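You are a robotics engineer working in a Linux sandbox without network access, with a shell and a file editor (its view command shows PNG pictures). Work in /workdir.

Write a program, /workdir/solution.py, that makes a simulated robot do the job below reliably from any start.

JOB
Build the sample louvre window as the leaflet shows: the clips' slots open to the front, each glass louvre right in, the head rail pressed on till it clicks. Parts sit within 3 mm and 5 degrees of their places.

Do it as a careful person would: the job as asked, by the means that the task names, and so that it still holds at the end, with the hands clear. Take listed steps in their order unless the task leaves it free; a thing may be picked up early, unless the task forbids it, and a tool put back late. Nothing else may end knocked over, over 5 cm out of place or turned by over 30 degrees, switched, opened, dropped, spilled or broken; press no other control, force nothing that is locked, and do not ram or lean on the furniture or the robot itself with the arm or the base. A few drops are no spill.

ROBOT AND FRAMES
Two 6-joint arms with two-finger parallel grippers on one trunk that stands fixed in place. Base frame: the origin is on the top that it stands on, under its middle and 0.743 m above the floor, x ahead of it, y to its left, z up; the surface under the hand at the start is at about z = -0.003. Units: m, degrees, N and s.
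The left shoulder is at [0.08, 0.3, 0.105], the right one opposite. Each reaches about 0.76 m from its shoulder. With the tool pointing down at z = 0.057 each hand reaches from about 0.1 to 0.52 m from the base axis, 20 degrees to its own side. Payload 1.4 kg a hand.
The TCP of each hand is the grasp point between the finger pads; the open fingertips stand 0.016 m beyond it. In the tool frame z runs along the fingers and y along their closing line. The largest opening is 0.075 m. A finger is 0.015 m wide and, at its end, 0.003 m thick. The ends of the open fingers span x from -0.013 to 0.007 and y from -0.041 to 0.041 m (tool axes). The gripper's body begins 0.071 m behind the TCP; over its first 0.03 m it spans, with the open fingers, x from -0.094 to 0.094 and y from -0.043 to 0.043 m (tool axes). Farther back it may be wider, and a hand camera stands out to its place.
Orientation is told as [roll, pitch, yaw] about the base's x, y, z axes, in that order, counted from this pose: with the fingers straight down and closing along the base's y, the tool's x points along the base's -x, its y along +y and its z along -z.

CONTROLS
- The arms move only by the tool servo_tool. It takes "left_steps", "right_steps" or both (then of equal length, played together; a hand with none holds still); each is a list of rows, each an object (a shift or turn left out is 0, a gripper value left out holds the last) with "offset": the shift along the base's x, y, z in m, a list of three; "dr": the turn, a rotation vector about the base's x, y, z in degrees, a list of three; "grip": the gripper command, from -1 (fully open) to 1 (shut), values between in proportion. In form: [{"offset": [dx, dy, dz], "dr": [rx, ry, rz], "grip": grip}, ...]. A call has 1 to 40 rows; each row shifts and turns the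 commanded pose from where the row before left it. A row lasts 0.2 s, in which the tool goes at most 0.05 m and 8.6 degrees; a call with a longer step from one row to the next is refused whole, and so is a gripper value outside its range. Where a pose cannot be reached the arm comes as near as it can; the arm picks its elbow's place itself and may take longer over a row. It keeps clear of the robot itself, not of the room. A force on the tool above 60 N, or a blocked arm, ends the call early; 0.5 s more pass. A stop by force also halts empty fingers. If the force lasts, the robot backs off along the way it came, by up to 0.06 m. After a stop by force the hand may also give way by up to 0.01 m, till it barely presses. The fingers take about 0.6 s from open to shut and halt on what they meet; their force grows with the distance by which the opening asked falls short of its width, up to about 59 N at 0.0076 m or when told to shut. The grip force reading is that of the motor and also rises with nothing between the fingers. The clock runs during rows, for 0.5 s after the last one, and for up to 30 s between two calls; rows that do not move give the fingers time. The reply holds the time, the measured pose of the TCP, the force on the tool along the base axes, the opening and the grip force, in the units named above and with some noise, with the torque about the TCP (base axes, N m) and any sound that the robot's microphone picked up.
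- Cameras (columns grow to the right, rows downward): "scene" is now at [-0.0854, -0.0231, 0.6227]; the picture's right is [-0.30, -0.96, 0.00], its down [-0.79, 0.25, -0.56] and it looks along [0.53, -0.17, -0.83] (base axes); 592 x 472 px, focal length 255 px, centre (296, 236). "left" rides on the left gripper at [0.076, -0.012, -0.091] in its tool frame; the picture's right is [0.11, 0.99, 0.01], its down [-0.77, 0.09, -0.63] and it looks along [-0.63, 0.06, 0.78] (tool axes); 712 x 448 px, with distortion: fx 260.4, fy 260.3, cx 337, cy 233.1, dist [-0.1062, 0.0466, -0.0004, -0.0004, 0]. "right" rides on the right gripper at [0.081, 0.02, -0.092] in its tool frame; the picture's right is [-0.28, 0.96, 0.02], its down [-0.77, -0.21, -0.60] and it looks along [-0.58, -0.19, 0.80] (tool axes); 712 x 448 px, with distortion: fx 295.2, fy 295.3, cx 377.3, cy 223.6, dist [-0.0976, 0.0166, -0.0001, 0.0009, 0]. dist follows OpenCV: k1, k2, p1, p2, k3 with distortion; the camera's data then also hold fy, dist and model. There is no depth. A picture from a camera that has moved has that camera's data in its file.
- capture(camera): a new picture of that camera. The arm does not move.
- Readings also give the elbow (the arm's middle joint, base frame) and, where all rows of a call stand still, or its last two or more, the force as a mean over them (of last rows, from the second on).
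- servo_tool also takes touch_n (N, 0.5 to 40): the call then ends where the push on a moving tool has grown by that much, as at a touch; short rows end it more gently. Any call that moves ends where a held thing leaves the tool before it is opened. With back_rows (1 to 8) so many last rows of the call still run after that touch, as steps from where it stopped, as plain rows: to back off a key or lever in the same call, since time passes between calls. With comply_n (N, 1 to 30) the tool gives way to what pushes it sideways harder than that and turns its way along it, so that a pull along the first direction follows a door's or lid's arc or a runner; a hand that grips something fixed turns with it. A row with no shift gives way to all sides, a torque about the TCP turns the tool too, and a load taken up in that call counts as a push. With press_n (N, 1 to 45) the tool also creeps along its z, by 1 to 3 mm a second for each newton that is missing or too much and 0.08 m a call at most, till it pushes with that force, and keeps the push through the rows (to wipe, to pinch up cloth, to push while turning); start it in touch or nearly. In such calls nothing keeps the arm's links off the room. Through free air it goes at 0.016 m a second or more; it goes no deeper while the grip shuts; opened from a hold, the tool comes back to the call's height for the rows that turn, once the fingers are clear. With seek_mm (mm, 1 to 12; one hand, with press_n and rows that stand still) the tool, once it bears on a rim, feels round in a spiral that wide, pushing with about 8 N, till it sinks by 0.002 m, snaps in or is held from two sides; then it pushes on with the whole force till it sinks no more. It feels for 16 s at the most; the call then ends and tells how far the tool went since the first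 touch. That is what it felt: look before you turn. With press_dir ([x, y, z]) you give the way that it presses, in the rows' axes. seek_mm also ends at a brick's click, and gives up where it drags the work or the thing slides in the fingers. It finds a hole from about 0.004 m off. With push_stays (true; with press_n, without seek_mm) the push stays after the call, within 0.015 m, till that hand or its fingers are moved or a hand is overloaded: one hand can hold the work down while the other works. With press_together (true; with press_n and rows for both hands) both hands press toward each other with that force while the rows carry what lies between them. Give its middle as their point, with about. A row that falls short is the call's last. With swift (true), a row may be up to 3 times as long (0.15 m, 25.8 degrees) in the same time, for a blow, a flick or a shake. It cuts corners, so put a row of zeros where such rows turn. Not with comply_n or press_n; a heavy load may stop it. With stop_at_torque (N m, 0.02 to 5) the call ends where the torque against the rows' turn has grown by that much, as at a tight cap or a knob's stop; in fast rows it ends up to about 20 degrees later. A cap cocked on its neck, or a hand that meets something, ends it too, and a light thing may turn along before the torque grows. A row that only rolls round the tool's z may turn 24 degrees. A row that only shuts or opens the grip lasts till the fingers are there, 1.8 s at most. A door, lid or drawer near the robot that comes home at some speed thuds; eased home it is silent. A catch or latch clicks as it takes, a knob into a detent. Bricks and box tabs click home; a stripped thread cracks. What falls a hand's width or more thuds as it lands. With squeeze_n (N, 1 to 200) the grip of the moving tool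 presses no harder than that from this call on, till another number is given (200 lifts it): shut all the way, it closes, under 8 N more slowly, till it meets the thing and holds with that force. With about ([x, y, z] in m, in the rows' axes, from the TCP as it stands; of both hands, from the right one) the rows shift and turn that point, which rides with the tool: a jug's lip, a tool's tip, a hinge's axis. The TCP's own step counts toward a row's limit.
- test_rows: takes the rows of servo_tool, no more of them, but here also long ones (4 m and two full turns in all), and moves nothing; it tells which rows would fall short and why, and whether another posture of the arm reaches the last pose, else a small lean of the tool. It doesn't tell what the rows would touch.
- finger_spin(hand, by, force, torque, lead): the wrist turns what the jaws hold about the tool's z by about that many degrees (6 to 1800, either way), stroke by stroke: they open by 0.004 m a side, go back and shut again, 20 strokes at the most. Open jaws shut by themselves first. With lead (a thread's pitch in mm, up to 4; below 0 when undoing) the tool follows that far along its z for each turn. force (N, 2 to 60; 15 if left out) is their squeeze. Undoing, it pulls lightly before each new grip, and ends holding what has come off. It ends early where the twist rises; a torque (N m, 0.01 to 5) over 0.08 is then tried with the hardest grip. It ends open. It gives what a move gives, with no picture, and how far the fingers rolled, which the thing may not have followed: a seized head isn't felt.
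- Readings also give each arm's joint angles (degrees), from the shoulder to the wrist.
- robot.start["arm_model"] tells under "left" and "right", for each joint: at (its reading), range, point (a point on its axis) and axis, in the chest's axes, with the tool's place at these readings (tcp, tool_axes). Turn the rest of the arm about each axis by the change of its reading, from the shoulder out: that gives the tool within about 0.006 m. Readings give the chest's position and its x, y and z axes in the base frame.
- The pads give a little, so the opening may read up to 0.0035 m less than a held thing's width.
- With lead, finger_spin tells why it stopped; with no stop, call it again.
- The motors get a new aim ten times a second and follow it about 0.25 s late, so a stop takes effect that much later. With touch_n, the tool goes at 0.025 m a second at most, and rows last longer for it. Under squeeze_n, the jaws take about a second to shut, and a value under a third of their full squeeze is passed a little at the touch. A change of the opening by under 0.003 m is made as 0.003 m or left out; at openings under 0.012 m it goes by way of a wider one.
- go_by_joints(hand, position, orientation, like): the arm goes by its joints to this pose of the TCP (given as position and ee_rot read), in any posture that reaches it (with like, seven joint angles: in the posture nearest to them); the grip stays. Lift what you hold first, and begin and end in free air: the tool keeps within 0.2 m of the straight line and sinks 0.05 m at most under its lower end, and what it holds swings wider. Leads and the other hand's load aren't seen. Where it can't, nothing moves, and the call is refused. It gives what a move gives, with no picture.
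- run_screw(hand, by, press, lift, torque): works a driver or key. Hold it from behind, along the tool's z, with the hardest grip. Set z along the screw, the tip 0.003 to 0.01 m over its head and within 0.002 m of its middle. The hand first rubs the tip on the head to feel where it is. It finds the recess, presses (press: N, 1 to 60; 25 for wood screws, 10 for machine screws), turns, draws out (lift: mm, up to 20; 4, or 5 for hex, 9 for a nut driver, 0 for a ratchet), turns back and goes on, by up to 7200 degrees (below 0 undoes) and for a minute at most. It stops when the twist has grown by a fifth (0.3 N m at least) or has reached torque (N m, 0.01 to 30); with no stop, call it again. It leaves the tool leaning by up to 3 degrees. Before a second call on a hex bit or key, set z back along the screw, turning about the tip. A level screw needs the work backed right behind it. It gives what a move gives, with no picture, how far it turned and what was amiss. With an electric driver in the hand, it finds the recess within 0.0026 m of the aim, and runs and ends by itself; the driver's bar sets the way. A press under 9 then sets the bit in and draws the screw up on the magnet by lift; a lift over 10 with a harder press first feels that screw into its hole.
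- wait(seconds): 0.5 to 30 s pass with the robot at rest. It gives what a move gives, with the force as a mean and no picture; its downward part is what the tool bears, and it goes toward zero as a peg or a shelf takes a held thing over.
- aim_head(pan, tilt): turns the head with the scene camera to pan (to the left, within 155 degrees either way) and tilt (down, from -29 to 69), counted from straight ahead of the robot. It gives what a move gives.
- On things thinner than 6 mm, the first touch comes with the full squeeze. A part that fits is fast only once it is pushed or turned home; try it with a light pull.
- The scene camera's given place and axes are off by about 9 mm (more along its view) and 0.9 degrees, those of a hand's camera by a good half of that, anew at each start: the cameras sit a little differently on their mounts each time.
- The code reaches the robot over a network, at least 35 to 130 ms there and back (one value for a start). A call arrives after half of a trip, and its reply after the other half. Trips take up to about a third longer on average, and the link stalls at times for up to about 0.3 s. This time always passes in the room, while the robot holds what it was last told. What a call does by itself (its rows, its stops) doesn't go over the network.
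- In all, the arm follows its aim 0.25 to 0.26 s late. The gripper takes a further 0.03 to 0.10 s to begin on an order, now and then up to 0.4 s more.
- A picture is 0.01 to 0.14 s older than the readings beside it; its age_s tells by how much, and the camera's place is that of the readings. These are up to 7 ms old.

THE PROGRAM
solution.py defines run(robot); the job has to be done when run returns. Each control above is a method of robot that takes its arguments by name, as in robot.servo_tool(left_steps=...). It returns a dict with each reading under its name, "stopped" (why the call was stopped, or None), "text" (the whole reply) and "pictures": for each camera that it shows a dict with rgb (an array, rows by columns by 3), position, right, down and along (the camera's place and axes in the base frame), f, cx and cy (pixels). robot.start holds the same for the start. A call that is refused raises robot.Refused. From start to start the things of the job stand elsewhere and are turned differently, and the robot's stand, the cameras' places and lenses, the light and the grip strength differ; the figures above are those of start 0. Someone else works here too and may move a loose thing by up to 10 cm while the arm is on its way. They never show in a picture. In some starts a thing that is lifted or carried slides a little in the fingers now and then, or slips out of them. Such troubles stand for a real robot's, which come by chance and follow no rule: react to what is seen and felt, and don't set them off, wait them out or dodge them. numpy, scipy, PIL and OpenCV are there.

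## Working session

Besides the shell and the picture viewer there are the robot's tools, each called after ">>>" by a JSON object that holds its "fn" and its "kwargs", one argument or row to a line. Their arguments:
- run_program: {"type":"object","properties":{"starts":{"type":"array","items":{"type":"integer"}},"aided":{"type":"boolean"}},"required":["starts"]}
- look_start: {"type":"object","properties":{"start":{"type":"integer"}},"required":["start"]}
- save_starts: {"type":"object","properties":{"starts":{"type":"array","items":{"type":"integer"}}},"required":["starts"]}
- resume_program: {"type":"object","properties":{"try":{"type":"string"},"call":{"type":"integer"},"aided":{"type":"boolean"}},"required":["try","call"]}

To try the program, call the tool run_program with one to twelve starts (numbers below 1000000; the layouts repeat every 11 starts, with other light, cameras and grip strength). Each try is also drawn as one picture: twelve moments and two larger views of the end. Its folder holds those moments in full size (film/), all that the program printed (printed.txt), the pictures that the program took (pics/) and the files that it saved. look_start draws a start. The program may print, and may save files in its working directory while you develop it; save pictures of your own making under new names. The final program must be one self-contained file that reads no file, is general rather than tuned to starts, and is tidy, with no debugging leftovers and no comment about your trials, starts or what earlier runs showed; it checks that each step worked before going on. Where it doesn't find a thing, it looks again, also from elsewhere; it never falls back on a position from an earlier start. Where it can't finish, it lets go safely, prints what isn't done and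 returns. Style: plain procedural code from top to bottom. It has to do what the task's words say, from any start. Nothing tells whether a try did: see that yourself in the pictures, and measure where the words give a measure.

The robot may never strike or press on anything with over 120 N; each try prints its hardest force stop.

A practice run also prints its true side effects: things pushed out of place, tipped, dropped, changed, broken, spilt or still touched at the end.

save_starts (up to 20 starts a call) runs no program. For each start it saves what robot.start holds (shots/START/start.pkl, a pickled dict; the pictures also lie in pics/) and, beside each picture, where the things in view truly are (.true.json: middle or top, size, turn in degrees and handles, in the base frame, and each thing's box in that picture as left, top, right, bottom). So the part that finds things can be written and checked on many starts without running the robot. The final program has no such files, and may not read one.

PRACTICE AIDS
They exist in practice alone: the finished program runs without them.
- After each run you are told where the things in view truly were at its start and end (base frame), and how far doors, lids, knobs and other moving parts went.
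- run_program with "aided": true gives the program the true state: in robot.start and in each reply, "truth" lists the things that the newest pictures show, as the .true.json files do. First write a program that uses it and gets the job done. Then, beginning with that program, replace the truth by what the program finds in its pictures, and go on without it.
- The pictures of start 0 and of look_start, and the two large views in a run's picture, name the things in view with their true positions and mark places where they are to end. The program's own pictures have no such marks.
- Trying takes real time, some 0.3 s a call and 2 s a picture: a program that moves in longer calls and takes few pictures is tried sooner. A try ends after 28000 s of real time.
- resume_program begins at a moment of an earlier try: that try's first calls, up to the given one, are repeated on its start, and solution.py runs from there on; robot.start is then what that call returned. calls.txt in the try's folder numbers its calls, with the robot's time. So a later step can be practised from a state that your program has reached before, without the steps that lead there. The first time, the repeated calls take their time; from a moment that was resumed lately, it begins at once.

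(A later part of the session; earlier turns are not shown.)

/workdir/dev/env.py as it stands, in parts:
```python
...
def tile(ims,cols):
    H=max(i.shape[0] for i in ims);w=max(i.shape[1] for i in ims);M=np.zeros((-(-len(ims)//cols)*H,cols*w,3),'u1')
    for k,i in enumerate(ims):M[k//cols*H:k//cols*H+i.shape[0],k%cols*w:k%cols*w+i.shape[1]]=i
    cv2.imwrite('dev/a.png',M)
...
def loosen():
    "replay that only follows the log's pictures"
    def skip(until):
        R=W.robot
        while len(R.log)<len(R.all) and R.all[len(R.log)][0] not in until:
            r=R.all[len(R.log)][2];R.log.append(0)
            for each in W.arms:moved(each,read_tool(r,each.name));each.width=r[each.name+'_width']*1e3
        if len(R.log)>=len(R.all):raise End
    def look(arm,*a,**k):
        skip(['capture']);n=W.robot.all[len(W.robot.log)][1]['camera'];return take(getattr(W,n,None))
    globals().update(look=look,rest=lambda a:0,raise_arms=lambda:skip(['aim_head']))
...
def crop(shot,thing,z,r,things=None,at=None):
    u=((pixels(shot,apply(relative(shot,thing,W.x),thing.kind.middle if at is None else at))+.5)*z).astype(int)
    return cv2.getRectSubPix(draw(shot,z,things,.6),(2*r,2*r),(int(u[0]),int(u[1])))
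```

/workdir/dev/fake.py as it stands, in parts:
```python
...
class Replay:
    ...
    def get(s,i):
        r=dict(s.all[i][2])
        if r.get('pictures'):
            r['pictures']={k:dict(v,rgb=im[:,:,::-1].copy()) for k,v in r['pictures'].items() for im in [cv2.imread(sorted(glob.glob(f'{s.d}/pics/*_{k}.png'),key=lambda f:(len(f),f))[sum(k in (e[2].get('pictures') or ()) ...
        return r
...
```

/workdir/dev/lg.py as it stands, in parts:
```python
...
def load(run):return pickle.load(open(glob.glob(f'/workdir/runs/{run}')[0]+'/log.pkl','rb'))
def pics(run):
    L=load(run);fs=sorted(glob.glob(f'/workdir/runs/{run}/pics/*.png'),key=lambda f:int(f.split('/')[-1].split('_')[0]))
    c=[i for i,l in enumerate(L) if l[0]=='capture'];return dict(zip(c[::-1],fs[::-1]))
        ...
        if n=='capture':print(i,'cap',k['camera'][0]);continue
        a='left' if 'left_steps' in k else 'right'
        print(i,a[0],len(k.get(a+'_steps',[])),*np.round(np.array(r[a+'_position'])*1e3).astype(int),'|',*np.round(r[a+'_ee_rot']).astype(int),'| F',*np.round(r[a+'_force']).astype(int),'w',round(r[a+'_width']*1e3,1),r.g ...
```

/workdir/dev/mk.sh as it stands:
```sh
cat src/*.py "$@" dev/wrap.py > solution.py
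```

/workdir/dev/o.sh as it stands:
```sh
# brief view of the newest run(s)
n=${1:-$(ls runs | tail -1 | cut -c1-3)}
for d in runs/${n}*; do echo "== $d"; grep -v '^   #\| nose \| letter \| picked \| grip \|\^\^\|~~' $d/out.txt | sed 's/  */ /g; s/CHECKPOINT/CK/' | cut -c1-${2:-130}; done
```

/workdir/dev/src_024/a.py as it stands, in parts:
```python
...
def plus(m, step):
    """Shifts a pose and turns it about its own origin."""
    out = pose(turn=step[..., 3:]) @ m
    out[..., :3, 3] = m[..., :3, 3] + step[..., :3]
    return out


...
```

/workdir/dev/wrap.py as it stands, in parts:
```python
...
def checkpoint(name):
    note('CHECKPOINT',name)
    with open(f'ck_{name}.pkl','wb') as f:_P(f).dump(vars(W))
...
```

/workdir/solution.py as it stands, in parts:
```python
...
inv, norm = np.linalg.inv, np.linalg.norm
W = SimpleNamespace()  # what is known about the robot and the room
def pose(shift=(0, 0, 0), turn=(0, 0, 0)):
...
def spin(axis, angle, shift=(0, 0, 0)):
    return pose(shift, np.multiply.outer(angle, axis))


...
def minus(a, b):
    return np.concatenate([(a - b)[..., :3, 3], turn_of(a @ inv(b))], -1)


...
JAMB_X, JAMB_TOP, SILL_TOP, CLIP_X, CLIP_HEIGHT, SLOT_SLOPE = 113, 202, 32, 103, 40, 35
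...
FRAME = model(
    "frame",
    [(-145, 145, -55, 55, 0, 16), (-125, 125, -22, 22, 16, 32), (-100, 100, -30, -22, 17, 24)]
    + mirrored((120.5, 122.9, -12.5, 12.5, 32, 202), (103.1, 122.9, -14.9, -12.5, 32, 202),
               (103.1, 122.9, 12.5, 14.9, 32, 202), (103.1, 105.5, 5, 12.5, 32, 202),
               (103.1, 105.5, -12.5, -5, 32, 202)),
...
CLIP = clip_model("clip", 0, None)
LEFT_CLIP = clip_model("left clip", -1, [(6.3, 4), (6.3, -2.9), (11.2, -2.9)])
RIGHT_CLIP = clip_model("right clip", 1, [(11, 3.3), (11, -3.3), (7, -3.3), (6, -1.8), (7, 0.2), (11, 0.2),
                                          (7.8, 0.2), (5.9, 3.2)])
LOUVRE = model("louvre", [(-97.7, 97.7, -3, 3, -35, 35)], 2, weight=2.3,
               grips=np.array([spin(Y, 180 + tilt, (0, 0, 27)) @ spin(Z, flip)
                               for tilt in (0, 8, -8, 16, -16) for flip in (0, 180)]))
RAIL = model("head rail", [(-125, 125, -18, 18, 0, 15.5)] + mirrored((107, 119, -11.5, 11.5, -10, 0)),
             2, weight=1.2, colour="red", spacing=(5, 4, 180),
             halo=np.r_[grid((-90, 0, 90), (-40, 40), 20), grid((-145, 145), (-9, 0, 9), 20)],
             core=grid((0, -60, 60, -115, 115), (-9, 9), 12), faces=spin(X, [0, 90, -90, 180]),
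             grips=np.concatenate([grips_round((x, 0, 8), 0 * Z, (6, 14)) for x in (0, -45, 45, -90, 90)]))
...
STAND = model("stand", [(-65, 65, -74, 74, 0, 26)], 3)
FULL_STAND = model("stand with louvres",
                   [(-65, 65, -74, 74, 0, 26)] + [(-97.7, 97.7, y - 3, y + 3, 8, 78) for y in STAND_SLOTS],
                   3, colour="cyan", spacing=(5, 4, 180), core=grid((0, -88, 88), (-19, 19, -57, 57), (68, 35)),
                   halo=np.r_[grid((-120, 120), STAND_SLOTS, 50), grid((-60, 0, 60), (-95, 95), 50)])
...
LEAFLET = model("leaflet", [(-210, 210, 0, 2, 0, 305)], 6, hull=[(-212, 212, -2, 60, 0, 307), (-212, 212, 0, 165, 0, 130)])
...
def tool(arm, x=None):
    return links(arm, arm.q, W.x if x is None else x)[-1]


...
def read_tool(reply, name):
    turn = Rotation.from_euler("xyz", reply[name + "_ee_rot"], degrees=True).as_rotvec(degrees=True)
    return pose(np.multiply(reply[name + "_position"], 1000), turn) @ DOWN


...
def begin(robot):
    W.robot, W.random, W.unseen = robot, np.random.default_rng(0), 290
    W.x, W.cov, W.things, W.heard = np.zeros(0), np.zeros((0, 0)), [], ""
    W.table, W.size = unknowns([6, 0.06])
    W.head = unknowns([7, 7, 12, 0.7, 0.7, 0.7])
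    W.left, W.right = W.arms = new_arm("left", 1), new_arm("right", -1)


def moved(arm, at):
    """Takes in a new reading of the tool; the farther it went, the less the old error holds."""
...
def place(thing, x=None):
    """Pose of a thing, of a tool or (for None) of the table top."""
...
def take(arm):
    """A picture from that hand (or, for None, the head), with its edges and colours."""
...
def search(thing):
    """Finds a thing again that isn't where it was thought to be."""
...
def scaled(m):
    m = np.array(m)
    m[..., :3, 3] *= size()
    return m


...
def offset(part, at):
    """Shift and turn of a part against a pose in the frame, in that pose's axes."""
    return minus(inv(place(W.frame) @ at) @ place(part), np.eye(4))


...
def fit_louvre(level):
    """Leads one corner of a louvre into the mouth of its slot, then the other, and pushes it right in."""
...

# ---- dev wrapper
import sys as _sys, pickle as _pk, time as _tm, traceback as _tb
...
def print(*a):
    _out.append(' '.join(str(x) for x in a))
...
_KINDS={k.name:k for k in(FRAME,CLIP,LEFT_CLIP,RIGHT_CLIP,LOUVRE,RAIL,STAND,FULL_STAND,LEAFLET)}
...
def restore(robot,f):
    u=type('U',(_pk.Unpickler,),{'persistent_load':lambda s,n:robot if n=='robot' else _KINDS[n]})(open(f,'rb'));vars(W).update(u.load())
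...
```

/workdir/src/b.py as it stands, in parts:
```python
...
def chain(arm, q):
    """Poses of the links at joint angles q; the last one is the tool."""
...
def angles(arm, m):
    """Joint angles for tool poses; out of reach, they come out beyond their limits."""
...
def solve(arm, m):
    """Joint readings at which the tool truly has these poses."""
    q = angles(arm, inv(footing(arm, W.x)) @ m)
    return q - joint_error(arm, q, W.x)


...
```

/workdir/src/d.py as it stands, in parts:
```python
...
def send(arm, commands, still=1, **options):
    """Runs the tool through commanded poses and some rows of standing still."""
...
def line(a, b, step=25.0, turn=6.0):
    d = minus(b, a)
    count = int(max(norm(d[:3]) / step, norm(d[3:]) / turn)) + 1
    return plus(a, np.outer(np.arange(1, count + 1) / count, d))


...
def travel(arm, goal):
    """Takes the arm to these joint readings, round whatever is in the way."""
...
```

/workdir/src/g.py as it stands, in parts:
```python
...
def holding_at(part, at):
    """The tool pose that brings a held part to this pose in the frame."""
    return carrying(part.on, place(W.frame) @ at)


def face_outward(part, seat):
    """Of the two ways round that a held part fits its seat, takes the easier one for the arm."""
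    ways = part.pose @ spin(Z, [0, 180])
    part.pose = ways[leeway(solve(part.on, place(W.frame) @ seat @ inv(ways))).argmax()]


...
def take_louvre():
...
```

View /workdir/dev/a.png

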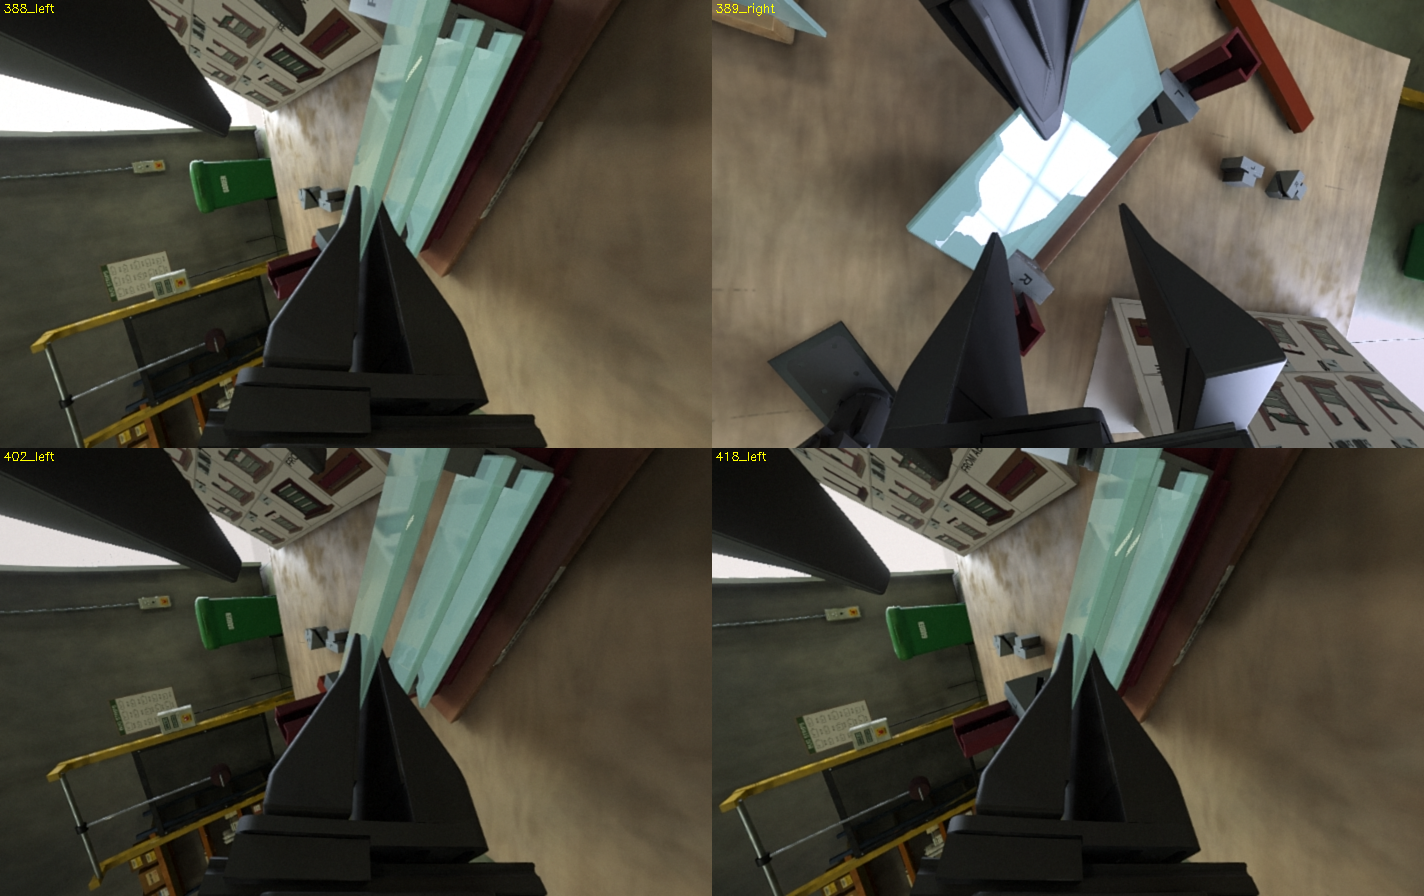

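```bash
cd /workdir && cat dev/fake.py | sed -n '/class Replay/,$p'; cat > dev/rp.py <<'EOF'
# replay(run, ck): continue a run offline from a checkpoint, with that run's own code (own=True) or the present one
exec(open('/workdir/dev/env.py').read())
sys.path.insert(0,'/workdir/dev');import lg
class Re:
    fake=1;Refused=KeyError
    def __init__(s,run,n):s.all=lg.load(run);s.P=lg.pics(run);s.log=s.all[:n+1];s.start=s.all[0][2]
    def __getattr__(s,name):
        def f(**k):
            i=len(s.log)
            if i>=len(s.all) or i>s.until:raise End
            n,kk,r=s.all[i];assert n==name and kk.get('camera')==k.get('camera') and ('left_steps' in k)==('left_steps' in kk),(i,n,name);s.log.append(s.all[i])
            return {'pictures':{k['camera']:dict(r['pictures'][k['camera']],rgb=cv2.imread(s.P[i])[:,:,::-1].copy())}} if n=='capture' else r
        return f
def replay(run,ck,until=9999,own=True):
    import re
    if own:exec(open(f'runs/{run}/solution.py').read().split('# ---- dev wrapper')[0],globals());_KINDS.update({k.name:k for k in(FRAME,CLIP,LEFT_CLIP,RIGHT_CLIP,LOUVRE,RAIL,STAND,FULL_STAND,LEAFLET)})
    n=int(re.search(rf'@(\d+) CHECKPOINT {ck}\n',open(f'runs/{run}/out.txt').read())[1]) if ck else 0
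    R=Re(run,n);R.until=until
    restore(R,f'runs/{run}/ck_{ck}.pkl') if ck else begin(R)
def goto(i):
    "follow the log's readings up to call i and take that picture"
    R=W.robot
    while len(R.log)<i:
        n,k,r=R.all[len(R.log)];R.log.append(0)
        if n!='capture':
            for a in W.arms:moved(a,read_tool(r,a.name));a.width=r[a.name+'_width']*1e3
    return take(getattr(W,R.all[i][1]['camera'],None))
EOF
cat > dev/q.py <<'EOF'
exec(open('dev/rp.py').read())
replay('028_start45','R2',360)
seat = scaled(spin(X, 90 - SLOT_SLOPE, (0, 13.9, 112 + 5.7)) @ pose(Z * 35));ims=[]
_o=observe
def observe(s,t,sg=None):
    if t.kind is LOUVRE and len(W.robot.log)-1 in(335,338,352):ims.append(crop(s,t,1.5,230,[t]))
    r=_o(s,t,sg)
    if t.kind is LOUVRE:
        print(len(W.robot.log)-1,s.arm.name,offset(t,seat).round(1),minus(inv(place(t))@tool(W.left),spin(Y,180)).round(1)[:3],W.x[t.index].round(1),np.sqrt(W.cov[t.index,t.index]).round(1))
        if len(W.robot.log)-1 in(335,338,352):ims.append(crop(s,t,1.5,230,[t]))
    return r
try:fit_louvre(2)
except End:pass
tile(ims[::2]+ims[1::2],3)
EOF
python3 dev/q.py
```

```text
class Replay:
    fake=1;Refused=KeyError
    def __init__(s,d,stop=None):
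        s.d=glob.glob(f'runs/{d}')[0];s.all=pickle.load(open(s.d+'/log.pkl','rb'));s.log=s.all[:1];s.start=s.get(0);s.stop=stop or len(s.all)
    def get(s,i):
        r=dict(s.all[i][2])
        if r.get('pictures'):
            r['pictures']={k:dict(v,rgb=im[:,:,::-1].copy()) for k,v in r['pictures'].items() for im in [cv2.imread(sorted(glob.glob(f'{s.d}/pics/*_{k}.png'),key=lambda f:(len(f),f))[sum(k in (e[2].get('pictures') or ()) for e in s.all[:i])])] if im is not None}
        return r
    def __getattr__(s,n):
        def f(**k):
            i=len(s.log)
            if i>=s.stop:raise End('end of log')
            if s.all[i][0]!=n or set(k)!=set(s.all[i][1]):raise End(f'diverged at {i}: {n} {list(k)} vs {s.all[i][0]} {list(s.all[i][1])}')
            s.log.append(s.all[i]);return s.get(i)
        return f
325 left [  61.3 -275.   239.7  -49.6  -28.9  -55.4] [-1.7 -1.5 82.4] [-0.  -0.1 -0.1  0.1  0.  -0.2] [1.  0.6 0.3 0.3 0.2 0.2]
  @327 picked louvre 5.3 [ 0.99 -0.52 -1.32  0.15  0.04  0.04]
329 left [  61.3 -247.8  258.5  -49.1  -28.1  -56. ] [ 0.4  0.8 29.9] [-0.1  0.8  3.5  0.1 -1.5  0.2] [1.5 0.4 1.  0.2 0.9 0.4]
  @329 grip [-1.09  0.81  4.86 -0.01 -1.34  0.17]
334 left [ 2.4 -1.4 84.2 -0.   2.8  0.3] [ 1.2  0.1 25.1] [-0.1  0.2 -1.3 -0.1 -0.  -0.2] [3.4 0.4 1.2 0.2 0.9 0.4]
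335 right [ 2.7 -1.9 83.7 -0.   3.   0.1] [ 0.6  0.3 25.3] [ 0.4  0.4 -1.1 -0.1 -0.2 -0.1] [0.5 0.4 0.6 0.1 0.2 0.3]
337 left [-1.4 -5.8 64.9 -0.6  3.9  0.5] [ 0.6  0.2 25.2] [ 0.4  0.3 -1.2 -0.1 -0.2 -0.1] [0.5 0.4 0.6 0.1 0.2 0.3]
338 right [-1.7 -5.6 64.6 -2.9  3.5  0.7] [ 1.  -1.  25.5] [ 0.1  0.1 -0.9 -2.4  0.1 -0.2] [0.6 0.5 0.7 0.3 0.2 0.4]
344 left [10.5  7.3 42.4  3.1 -1.6 -1. ] [ 0.9 -0.2 23.6] [ 0.2 -0.1 -2.7 -0.2 -0.1 -0.1] [3.1 0.4 1.2 0.2 1.  0.4]
345 right [10.2  6.7 41.2  2.9 -1.8 -1. ] [ 1.4 -0.1 24. ] [-0.3  0.  -2.3 -0.3  0.1 -0.2] [0.5 0.4 0.6 0.1 0.2 0.3]
  @345 proud louvre [10.17  6.66  5.    2.94 -1.83 -0.97]
348 left [ 0.8 -5.5 79.5 -0.1  4.4  0.1] [ 1.4 -0.1 24. ] [-0.3  0.  -2.4 -0.2  0.1 -0.2] [0.5 0.3 0.6 0.1 0.2 0.3]
349 right [ 0.7 -5.  79.7 -0.   4.4  0.3] [ 1.6 -0.2 24.1] [-0.5 -0.1 -2.3 -0.1  0.1 -0.2] [0.4 0.3 0.6 0.1 0.2 0.3]
351 left [-2.7 -8.3 69.2 -0.5  4.6  0.4] [ 1.6 -0.2 24.2] [-0.5 -0.1 -2.2 -0.1  0.1 -0.2] [0.4 0.3 0.5 0.1 0.1 0.3]
352 right [-2.6 -8.4 67.8 -2.9  4.5  0.5] [ 1.4 -1.2 25.5] [-0.3 -0.1 -0.9 -2.4  0.2 -0.2] [0.5 0.5 0.7 0.3 0.2 0.4]
358 left [ 4.9 14.5 37.3  4.1  0.9 -0.8] [ 1.  -0.1 24.4] [-0.2 -0.1 -1.9 -0.  -0.5 -0.1] [3.  0.4 1.2 0.2 1.  0.4]
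359 right [ 4.9 14.  35.8  4.2  0.3 -0.4] [ 1.1  0.2 25.5] [ 0.   0.2 -0.9  0.   0.1 -0.4] [0.5 0.4 0.6 0.1 0.2 0.3]
  @359 proud louvre [ 4.94 13.98 -0.38  4.2   0.26 -0.42]
```

View /workdir/dev/a.png

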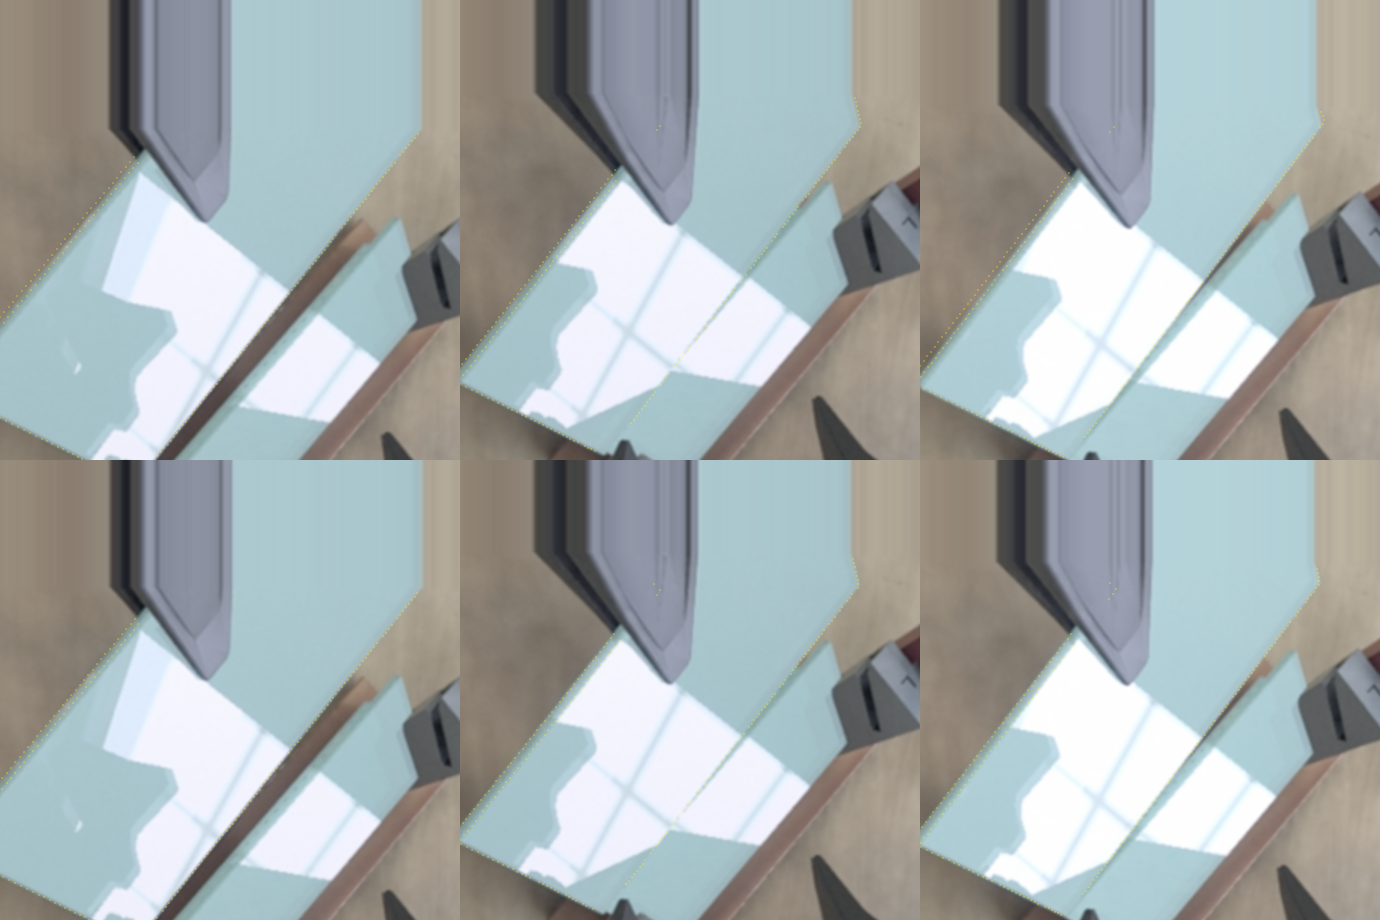

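```bash
cd /workdir && cat > dev/lag.py <<'EOF'
exec(open('dev/rp.py').read())
def lags(run):
    L=lg.load(run);begin(Dry(0));C={a.name:read_tool(L[0][2],a.name) for a in W.arms};out=[]
    for i,(n,k,r) in enumerate(L):
        if n!='servo_tool':continue
        a=W.left if 'left_steps' in k else W.right;cs=[C[a.name]]
        for row in k[a.name+'_steps']:cs.append(plus(cs[-1],np.r_[np.array(row.get('offset',[0,0,0]))*1e3,row.get('dr',[0,0,0])]))
        at=read_tool(r,a.name);C[a.name]=at if r['stopped'] or any('out of reach' in x for x in r) else cs[-1]
        out.append(SimpleNamespace(i=i,arm=a.name,qc=angles(a,np.array(cs)),q=angles(a,at),lag=minus(C[a.name],at),w=r[a.name+'_width']*1e3,f=np.array(r[a.name+'_force'])))
    return out
if __name__=='__main__':
    p={}
    for o in lags(sys.argv[1]):
        if int(sys.argv[2])<=o.i<=int(sys.argv[3]):print(o.i,o.arm[0],len(o.qc)-1,'dcmd',*(o.qc[-1]-o.qc[0]).round(1),'| dq',*(o.q-p.get(o.arm,0)).round(1),'| lag',*(o.qc[-1]-o.q).round(1),'|',*o.lag[:3].round(1))
        p[o.arm]=o.q
EOF
python3 dev/lag.py 028_start45 330 390; python3 dev/lag.py 028_start48 358 373
```

```text
330 l 17 dcmd 5.5 10.7 -8.0 -59.0 19.2 -67.1 | dq 5.5 10.3 -8.1 -56.6 18.3 -66.5 | lag 0.1 -0.0 -0.4 -1.9 0.9 -0.4 | 2.4 -3.8 10.0
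331 r 24 dcmd -15.6 15.1 -3.0 10.9 -19.7 110.6 | dq -14.8 15.6 -3.2 10.5 -18.6 110.4 | lag 0.6 1.5 -5.1 3.9 0.2 0.9 | 0.6 2.4 17.5
333 l 4 dcmd 0.4 0.6 0.2 0.1 0.3 -0.0 | dq 0.2 0.5 0.3 -0.1 0.4 0.0 | lag 0.3 0.0 -0.5 -1.7 0.9 -0.4 | 3.5 -3.2 9.7
336 l 5 dcmd -1.4 2.9 -0.6 -3.1 -2.5 -0.9 | dq -1.1 3.3 -0.8 -2.4 -1.7 -0.8 | lag -0.1 -0.3 -0.3 -2.4 0.0 -0.6 | 4.0 -4.6 13.1
339 l 3 dcmd -0.7 -0.2 3.1 -6.2 -0.8 -0.7 | dq -0.7 -0.1 2.9 -6.2 -1.0 -0.9 | lag -0.1 -0.5 -0.2 -2.4 0.3 -0.4 | 2.1 -4.2 13.9
340 l 2 dcmd -0.1 -0.4 0.3 0.1 0.3 0.1 | dq -0.3 -0.2 0.7 -0.5 -0.1 -0.0 | lag 0.1 -0.7 -0.5 -1.8 0.6 -0.2 | 1.9 -3.2 16.3
341 l 2 dcmd 0.2 -0.2 -0.3 0.6 0.3 0.1 | dq 0.3 -0.3 0.0 0.1 0.4 0.0 | lag -0.1 -0.7 -0.8 -1.3 0.6 -0.1 | 1.0 -4.0 16.8
342 l 40 dcmd -0.7 5.0 -4.1 -0.3 1.6 0.5 | dq -0.9 3.8 -3.8 -0.1 3.1 0.2 | lag 0.2 0.5 -1.1 -1.6 -0.8 0.2 | 9.0 -3.6 8.3
343 l 9 dcmd 0.8 2.7 -2.1 0.2 2.9 0.3 | dq 1.0 2.2 -2.1 0.8 3.3 0.7 | lag 0.0 1.0 -1.2 -2.2 -1.3 -0.2 | 10.9 -5.4 5.2
346 l 14 dcmd 0.8 -10.2 4.5 6.3 -4.3 0.1 | dq 0.6 -8.4 3.5 5.4 -6.1 0.2 | lag 0.2 -0.8 -0.1 -1.3 0.6 -0.2 | 1.5 -0.6 12.1
347 l 4 dcmd 0.5 -0.2 0.8 0.7 -0.0 0.4 | dq 0.3 -0.3 1.1 0.6 -0.1 0.2 | lag 0.4 -0.7 -0.5 -1.1 0.6 -0.1 | 3.2 -0.5 13.1
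350 l 5 dcmd -0.8 2.9 -1.5 -1.7 -0.7 -0.3 | dq -0.4 2.0 -0.6 -1.1 -0.6 -0.2 | lag -0.0 0.2 -1.4 -1.6 0.5 -0.1 | 4.9 -6.2 14.6
353 l 4 dcmd -0.4 0.8 1.9 -5.7 0.4 -0.7 | dq -0.5 1.1 0.5 -4.9 0.2 -0.6 | lag 0.0 -0.1 -0.0 -2.4 0.7 -0.2 | 2.1 -3.8 9.8
354 l 4 dcmd -0.1 -0.5 1.4 -0.5 0.2 -0.2 | dq -0.1 -0.0 2.0 -1.3 0.0 -0.1 | lag 0.0 -0.6 -0.6 -1.6 0.8 -0.4 | 1.3 -3.8 15.2
355 l 3 dcmd -0.0 -0.4 -0.6 0.8 0.2 -0.1 | dq -0.1 -0.2 -0.2 0.6 -0.0 0.0 | lag 0.1 -0.7 -1.0 -1.4 1.0 -0.5 | 1.5 -4.1 18.8
356 l 40 dcmd -0.9 4.8 -4.3 -0.5 1.6 0.1 | dq -1.0 3.8 -4.4 -1.1 1.6 -0.9 | lag 0.2 0.3 -0.9 -0.8 1.0 0.5 | 2.3 -3.0 7.7
357 l 9 dcmd 0.8 2.7 -2.1 0.2 2.9 0.3 | dq 0.7 2.5 -2.4 0.2 2.5 0.2 | lag 0.3 0.4 -0.6 -0.9 1.3 0.5 | 1.8 -1.9 4.4
360 l 16 dcmd 1.2 -10.2 4.3 7.2 -4.5 1.1 | dq 1.1 -9.1 4.6 6.9 -3.7 1.3 | lag 0.4 -0.7 -0.8 -0.6 0.5 0.3 | 3.2 -0.0 13.4
361 l 3 dcmd 0.2 -0.0 -0.6 1.9 -0.4 0.6 | dq 0.2 -0.0 -0.4 2.5 -0.3 0.8 | lag 0.4 -0.6 -1.0 -1.2 0.4 0.1 | 5.3 -1.2 16.5
362 l 3 dcmd 0.0 0.1 -0.3 -0.7 -0.1 -0.2 | dq 0.0 -0.0 -0.2 -0.3 -0.4 -0.2 | lag 0.4 -0.5 -1.1 -1.6 0.7 0.2 | 5.6 -2.6 17.4
365 l 5 dcmd -0.8 2.8 -1.1 -2.3 -0.2 -0.8 | dq -0.6 2.3 -1.0 -2.2 -0.3 -0.2 | lag 0.3 0.1 -1.2 -1.7 0.7 -0.4 | 5.2 -4.6 14.6
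368 l 5 dcmd -0.5 0.6 2.8 -5.4 0.4 -1.3 | dq -0.4 0.6 2.2 -5.1 0.2 -1.4 | lag 0.1 0.1 -0.6 -2.0 0.9 -0.2 | 2.9 -4.3 11.0
369 l 3 dcmd -0.2 -0.2 0.7 -0.1 0.2 0.2 | dq -0.2 0.0 0.8 -0.4 0.2 0.0 | lag 0.2 -0.1 -0.6 -1.7 1.0 -0.1 | 2.4 -3.6 11.7
370 l 2 dcmd 0.0 -0.2 -0.0 0.3 0.1 0.1 | dq -0.0 -0.0 0.0 -0.0 -0.0 -0.0 | lag 0.2 -0.3 -0.6 -1.4 1.0 0.0 | 2.0 -3.0 12.4
371 l 40 dcmd -0.6 5.3 -4.0 -0.7 2.2 0.6 | dq -0.8 4.6 -2.9 -0.2 2.4 0.9 | lag 0.4 0.4 -1.7 -1.9 0.8 -0.2 | 8.2 -5.7 16.1
372 l 8 dcmd 0.6 2.2 -1.7 0.2 2.3 0.2 | dq 0.5 2.1 -1.7 1.1 2.4 0.5 | lag 0.5 0.5 -1.8 -2.8 0.7 -0.5 | 11.0 -6.6 18.2
375 l 16 dcmd 0.8 -10.7 4.0 6.7 -4.7 0.2 | dq 0.9 -9.6 2.9 5.5 -4.4 -0.2 | lag 0.4 -0.6 -0.7 -1.6 0.5 -0.1 | 4.3 -1.6 15.6
376 l 4 dcmd 0.7 0.0 0.1 0.5 0.1 0.4 | dq 0.5 -0.4 0.5 -0.1 -0.1 -0.1 | lag 0.6 -0.3 -1.1 -0.9 0.8 0.3 | 5.5 -0.8 13.9
379 l 5 dcmd -0.6 3.1 -1.5 -1.3 -0.2 -0.3 | dq -0.2 2.5 -0.9 -0.9 -0.2 -0.0 | lag 0.2 0.3 -1.7 -1.4 0.7 0.0 | 5.9 -5.8 14.8
382 l 4 dcmd -0.6 0.8 2.1 -5.6 0.1 -1.0 | dq -0.8 0.8 1.3 -5.4 -0.1 -0.8 | lag 0.3 0.3 -0.9 -1.6 0.9 -0.2 | 4.6 -3.6 10.6
383 l 3 dcmd 0.0 -0.2 0.8 0.1 0.2 -0.1 | dq 0.1 -0.0 0.6 -0.1 0.3 -0.1 | lag 0.3 0.0 -0.7 -1.4 0.8 -0.3 | 3.9 -3.0 10.5
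384 l 2 dcmd 0.0 -0.2 0.1 0.2 -0.1 -0.1 | dq -0.2 -0.1 0.3 0.1 -0.3 -0.1 | lag 0.5 -0.1 -0.9 -1.3 1.0 -0.3 | 4.5 -2.3 12.3
385 l 40 dcmd -0.9 4.7 -3.8 -0.8 1.5 0.2 | dq -0.7 4.4 -3.0 -1.4 1.2 -0.6 | lag 0.3 0.2 -1.7 -0.7 1.4 0.5 | 3.3 -4.5 13.3
386 l 9 dcmd 0.8 2.7 -2.1 0.3 2.8 0.3 | dq 0.8 2.5 -1.9 0.1 2.6 0.3 | lag 0.3 0.4 -1.9 -0.5 1.6 0.4 | 3.4 -4.6 12.6
389 l 13 dcmd -1.3 7.1 -6.7 0.7 -0.7 -0.3 | dq -1.2 7.0 -6.6 1.1 0.2 0.0 | lag 0.2 0.6 -1.9 -0.9 0.7 0.1 | 6.1 -5.7 12.2
358 r 22 dcmd -8.3 19.5 -7.2 10.3 -16.0 113.2 | dq -8.7 20.1 -7.9 10.7 -16.8 112.2 | lag 0.1 -0.9 -0.1 0.7 0.2 0.5 | -4.2 -1.3 3.1
360 l 3 dcmd 0.1 0.8 -0.2 0.4 0.3 -0.1 | dq 0.2 0.6 0.3 0.1 0.5 -0.0 | lag 0.1 0.1 -1.7 -2.5 0.5 -0.6 | 6.3 -7.6 21.6
363 l 5 dcmd -0.4 3.6 -1.2 -2.5 -0.4 -0.3 | dq -0.3 3.8 -1.1 -2.2 -0.3 -0.0 | lag 0.0 -0.1 -1.8 -2.8 0.4 -0.8 | 6.9 -8.4 25.3
366 l 3 dcmd -0.5 0.2 1.4 -3.5 -0.7 -0.1 | dq -0.4 0.5 0.9 -3.9 -0.5 -0.4 | lag -0.1 -0.4 -1.4 -2.5 0.3 -0.5 | 4.5 -6.5 22.4
367 l 3 dcmd -0.1 -0.4 0.6 0.6 -0.2 0.2 | dq -0.3 -0.0 0.7 0.3 -0.3 -0.0 | lag 0.1 -0.8 -1.5 -2.2 0.4 -0.3 | 4.3 -5.6 25.0
368 l 2 dcmd 0.1 -0.3 -0.2 0.3 0.1 0.2 | dq 0.1 -0.3 -0.0 0.2 0.1 0.0 | lag 0.1 -0.8 -1.6 -2.0 0.5 -0.2 | 4.2 -5.4 25.9
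369 l 40 dcmd -0.3 5.4 -2.7 -2.6 1.7 0.6 | dq -0.5 4.8 -2.6 -2.3 0.9 0.2 | lag 0.2 -0.2 -1.8 -2.3 1.3 0.3 | 4.5 -7.3 23.9
370 l 11 dcmd 1.2 2.4 -1.0 -0.9 3.0 0.4 | dq 1.2 2.5 -1.2 -0.6 3.0 0.4 | lag 0.2 -0.3 -1.6 -2.7 1.3 0.3 | 4.8 -7.5 24.4
373 l 15 dcmd -0.7 8.5 -4.7 -3.0 0.1 -0.6 | dq -0.5 8.1 -4.5 -2.9 0.7 -0.1 | lag 0.0 0.1 -1.9 -2.8 0.8 -0.3 | 6.7 -9.6 23.4
```

```bash
cd /workdir && cat > dev/q.py <<'EOF'
__name__='x';exec(open('dev/lag.py').read())
for run in('022_start33','022_start43','028_start45','028_start47','028_start48','028_start53'):
    O=lags(run)
    for arm in('left','right'):
        A=[o for o in O if o.arm==arm];D=[[] for _ in range(6)];S=[[] for _ in range(6)]
        for a,b in zip(A,A[1:]):
            b.dq=b.q-a.q;st=np.diff(b.qc,axis=0);b.slow=abs(st).max()<2.2 and len(st)<9 and 3<b.w<48
        for a,b in zip(A[1:],A[2:]):
            if a.slow and b.slow and abs(a.w-b.w)<1:
                for j in range(6):
                    if abs(a.dq[j])>.2 and abs(b.dq[j])>.2:
                        dl=((b.qc[-1]-b.q)-(a.qc[-1]-a.q))[j]*np.sign(b.dq[j])
                        (D if a.dq[j]*b.dq[j]<0 else S)[j].append(dl)
        print(run,arm[0],'2d',*['%.2f±%.2f(%d)'%(np.median(d),np.std(d),len(d)) if d else '-' for d in D],'| same',*['%.2f±%.2f'%(np.median(d),np.std(d)) if d else '-' for d in S])
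EOF
python3 dev/q.py
```

```text
022_start33 l 2d 0.03±0.08(2) - 0.34±0.00(1) - 0.16±0.00(1) 0.03±0.00(1) | same -0.02±0.01 -0.09±0.15 -0.00±0.31 -0.33±0.35 0.06±0.18 -0.19±0.13
022_start33 r 2d 0.07±0.30(5) 0.17±0.38(3) 0.31±0.00(1) -0.10±0.00(1) -0.33±0.48(2) 0.16±0.12(4) | same -0.05±0.27 0.11±0.24 -0.04±0.43 -0.08±0.25 -0.01±0.36 -0.41±0.00
022_start43 l 2d - 0.67±0.00(1) 0.09±0.09(2) - - - | same 0.00±0.00 -0.06±0.15 -0.41±0.15 0.05±0.42 -0.27±0.00 -
022_start43 r 2d 0.01±0.06(2) 0.58±0.27(2) - 0.01±0.00(1) -0.07±0.09(2) 0.10±0.10(3) | same -0.11±0.11 0.16±0.29 -0.14±0.61 -0.16±0.36 -0.44±0.27 -0.02±0.14
028_start45 l 2d 0.31±0.19(7) 0.76±0.13(2) 0.60±0.39(10) 0.33±0.12(5) 0.17±0.35(6) 0.04±0.16(5) | same 0.00±0.10 -0.04±0.19 -0.02±0.22 0.02±0.41 -0.09±0.13 -0.02±0.24
028_start45 r 2d 0.09±0.06(2) 0.34±0.29(3) -0.29±0.51(5) 0.42±1.78(4) 0.49±3.21(3) 1.68±0.00(1) | same 0.04±0.09 -0.06±0.32 0.00±0.41 0.15±0.40 -0.17±0.22 -0.54±1.60
028_start47 l 2d 0.31±0.00(2) 0.90±0.00(1) 0.31±0.18(4) -0.17±0.53(3) 0.43±0.10(3) 0.07±0.05(3) | same 0.00±0.12 -0.08±0.13 -0.15±0.24 -0.11±0.25 0.03±0.16 0.00±0.09
028_start47 r 2d 0.21±0.10(4) 0.37±0.32(4) 0.32±0.87(12) 0.21±0.94(11) 0.17±0.18(8) 2.30±1.07(3) | same -0.01±0.19 0.10±0.47 0.07±0.24 0.00±0.37 -0.31±0.32 -0.31±0.48
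028_start48 l 2d -0.13±0.00(1) - 0.61±0.35(4) 0.27±0.37(5) -0.13±0.13(4) - | same -0.13±0.14 -0.12±0.19 -0.11±0.20 -0.26±1.72 -0.18±0.21 -
028_start48 r 2d 0.50±0.00(1) 0.13±0.90(11) 0.59±1.35(10) 0.29±0.63(11) 0.06±0.32(4) - | same -0.16±0.27 -0.34±0.25 0.25±0.31 0.04±1.24 0.04±1.89 0.01±0.12
028_start53 l 2d -0.10±0.00(1) - - 0.17±0.00(1) - - | same 0.11±0.04 -0.03±0.24 -0.10±0.14 -0.06±0.33 - -
028_start53 r 2d 0.14±0.04(3) 0.61±0.42(5) 0.31±0.35(8) 0.36±1.80(14) 2.07±3.54(5) 1.19±0.92(4) | same -0.03±0.11 0.09±0.25 -0.32±0.42 -0.17±0.44 -0.04±0.68 -0.22±2.16
```

```bash
cd /workdir && cat > dev/t5.py <<'EOF'

def run(robot):
    restore(robot,'/workdir/runs/028_start45/ck_R2.pkl')
    arm, louvre = W.left, take_louvre()
    seat = scaled(spin(X, 90 - SLOT_SLOPE, (0, 13.9, 112 + 5.7)) @ pose(Z * 35))
    face_outward(louvre, seat)
    travel(arm,solve(arm,holding_at(louvre,seat@pose(Z*125))));checkpoint('hover')
    q0=angles(arm,arm.command);rng=np.random.default_rng(0)
    for i in range(6):send(arm,[],still=5)
    tri=np.r_[np.arange(1,9),np.arange(7,-9,-1),np.arange(-7,1)]*.25
    for t in np.r_[tri,tri]:
        send(arm,[chain(arm,q0+t*np.array([1,1,-1,1,1,1]))[-1]])
    for i in range(70):
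        m=chain(arm,q0+rng.uniform(-1,1,6)*(1.5 if i%20<10 else .7))[-1]
        send(arm,line(arm.command,m,2,2))
EOF
sh dev/mk.sh dev/t5.py
```

```text
(no output)
```

>>> {"fn": "resume_program", "kwargs": {
  "try": "028_start45",
  "call": 322
}}

```text
start 45: the program ran to its end; ended at 901 s after 148 calls; force stops 0; side effects: lv blade2 is still touched; picture: runs/031_start45/film.png
truly, at the start (base frame, m): louvre frame middle [0.349, -0.213, 0.093], turned 141.0 degrees; left blade clip middle [0.62, -0.27, 0.017], turned 45.0 degrees; right blade clip middle [0.699, -0.33, 0.017], turned -64.0 degrees; glass louvre middle [0.239, 0.205, 0.039], turned 141.0 degrees; left blade clip middle [0.352, 0.044, 0.017], turned -70.0 degrees; right blade clip middle [0.211, 0.011, 0.017], turned 125.0 degrees; glass louvre middle [0.217, 0.177, 0.039], turned 141.0 degrees; left blade clip middle [0.541, -0.288, 0.017], turned -176.0 degrees; right blade clip middle [0.205, -0.112, 0.017], turned 156.0 degrees; glass louvre middle [0.195, 0.15, 0.039], turned 141.0 degrees; left blade clip middle [0.105, -0.019, 0.017], turned 157.0 degrees; right blade clip middle [0.627, -0.396, 0.017], turned 139.0 degrees; glass louvre middle [0.173, 0.122, 0.039], turned 141.0 degrees; head rail middle [0.737, -0.149, 0.01], turned -73.0 degrees; blade stand middle [0.206, 0.163, 0.011], turned 141.0 degrees; leaflet middle [0.493, -0.552, 0.142], turned 141.0 degrees
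truly, at the end (base frame, m): louvre frame middle [0.386, -0.17, 0.093], turned -159.0 degrees; left blade clip middle [0.62, -0.27, 0.017], turned 45.0 degrees; right blade clip middle [0.699, -0.33, 0.017], turned -64.0 degrees; glass louvre middle [0.383, -0.158, 0.089], turned -159.0 degrees; left blade clip middle [0.476, -0.136, 0.084], turned -159.0 degrees; right blade clip middle [0.297, -0.205, 0.121], turned -159.0 degrees; glass louvre middle [0.382, -0.158, 0.052], turned -159.0 degrees; right blade clip middle [0.297, -0.206, 0.084], turned -159.0 degrees; glass louvre middle [0.344, -0.056, 0.184], turned -158.0 degrees; left blade clip middle [0.475, -0.136, 0.121], turned -159.0 degrees; right blade clip middle [0.297, -0.206, 0.047], turned -159.0 degrees; glass louvre middle [0.173, 0.122, 0.039], turned 141.0 degrees; head rail middle [0.737, -0.149, 0.01], turned -73.0 degrees; blade stand middle [0.206, 0.163, 0.011], turned 141.0 degrees; leaflet middle [0.493, -0.552, 0.142], turned 141.0 degrees
```

```bash
cd /workdir && sh dev/o.sh; cat > dev/q.py <<'EOF'
__name__='x';exec(open('dev/lag.py').read())
run=sorted(glob.glob('runs/*'))[-1][5:];L=lg.load(run);restore(Pic(),f'runs/{run}/ck_hover.pkl');a=W.left;c=a.command;C=[];Q=[]
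for n,k,r in L[-140:]:
    for row in k['left_steps']:c=plus(c,np.r_[np.array(row.get('offset',[0,0,0]))*1e3,row.get('dr',[0,0,0])])
    C.append(angles(a,c));Q.append(angles(a,read_tool(r,'left')))
C=np.array(C);Q=np.array(Q);np.savez('dev/id.npz',C=C,Q=Q);print((C-Q)[:6]);ims=[]
for j in range(6):
    im=np.full((330,440,3),255,'u1');l=(C-Q)[:,j];l=l-l.mean();x=Q[:,j]-Q[:,j].mean();P=np.c_[220+x*100,165-l*150].astype(int)
    for y in(-1,-.5,0,.5,1):cv2.line(im,(0,int(165-y*150)),(440,int(165-y*150)),(210,)*3)
    cv2.polylines(im,[P[5:38]],0,(255,0,0));cv2.polylines(im,[P[37:70]],0,(0,150,0))
    for i in range(70,140):d=Q[i,j]-Q[i-1,j];cv2.circle(im,tuple(P[i].tolist()),3,(0,0,255) if d>.15 else (0,0,0) if d<-.15 else (0,200,255),-1)
    ims.append(im)
tile(ims,3)
EOF
python3 dev/q.py
```

```text
== runs/031_start45
 @8 CK hover
cpu 2 real 214 calls 149
[[ 0.04 -0.2  -0.15 -1.85  0.74 -0.64]
 [ 0.04 -0.2  -0.15 -1.85  0.74 -0.64]
 [ 0.04 -0.2  -0.15 -1.85  0.74 -0.64]
 [ 0.04 -0.2  -0.15 -1.85  0.74 -0.64]
 [ 0.04 -0.2  -0.15 -1.85  0.74 -0.64]
 [ 0.04 -0.2  -0.15 -1.85  0.74 -0.64]]
```

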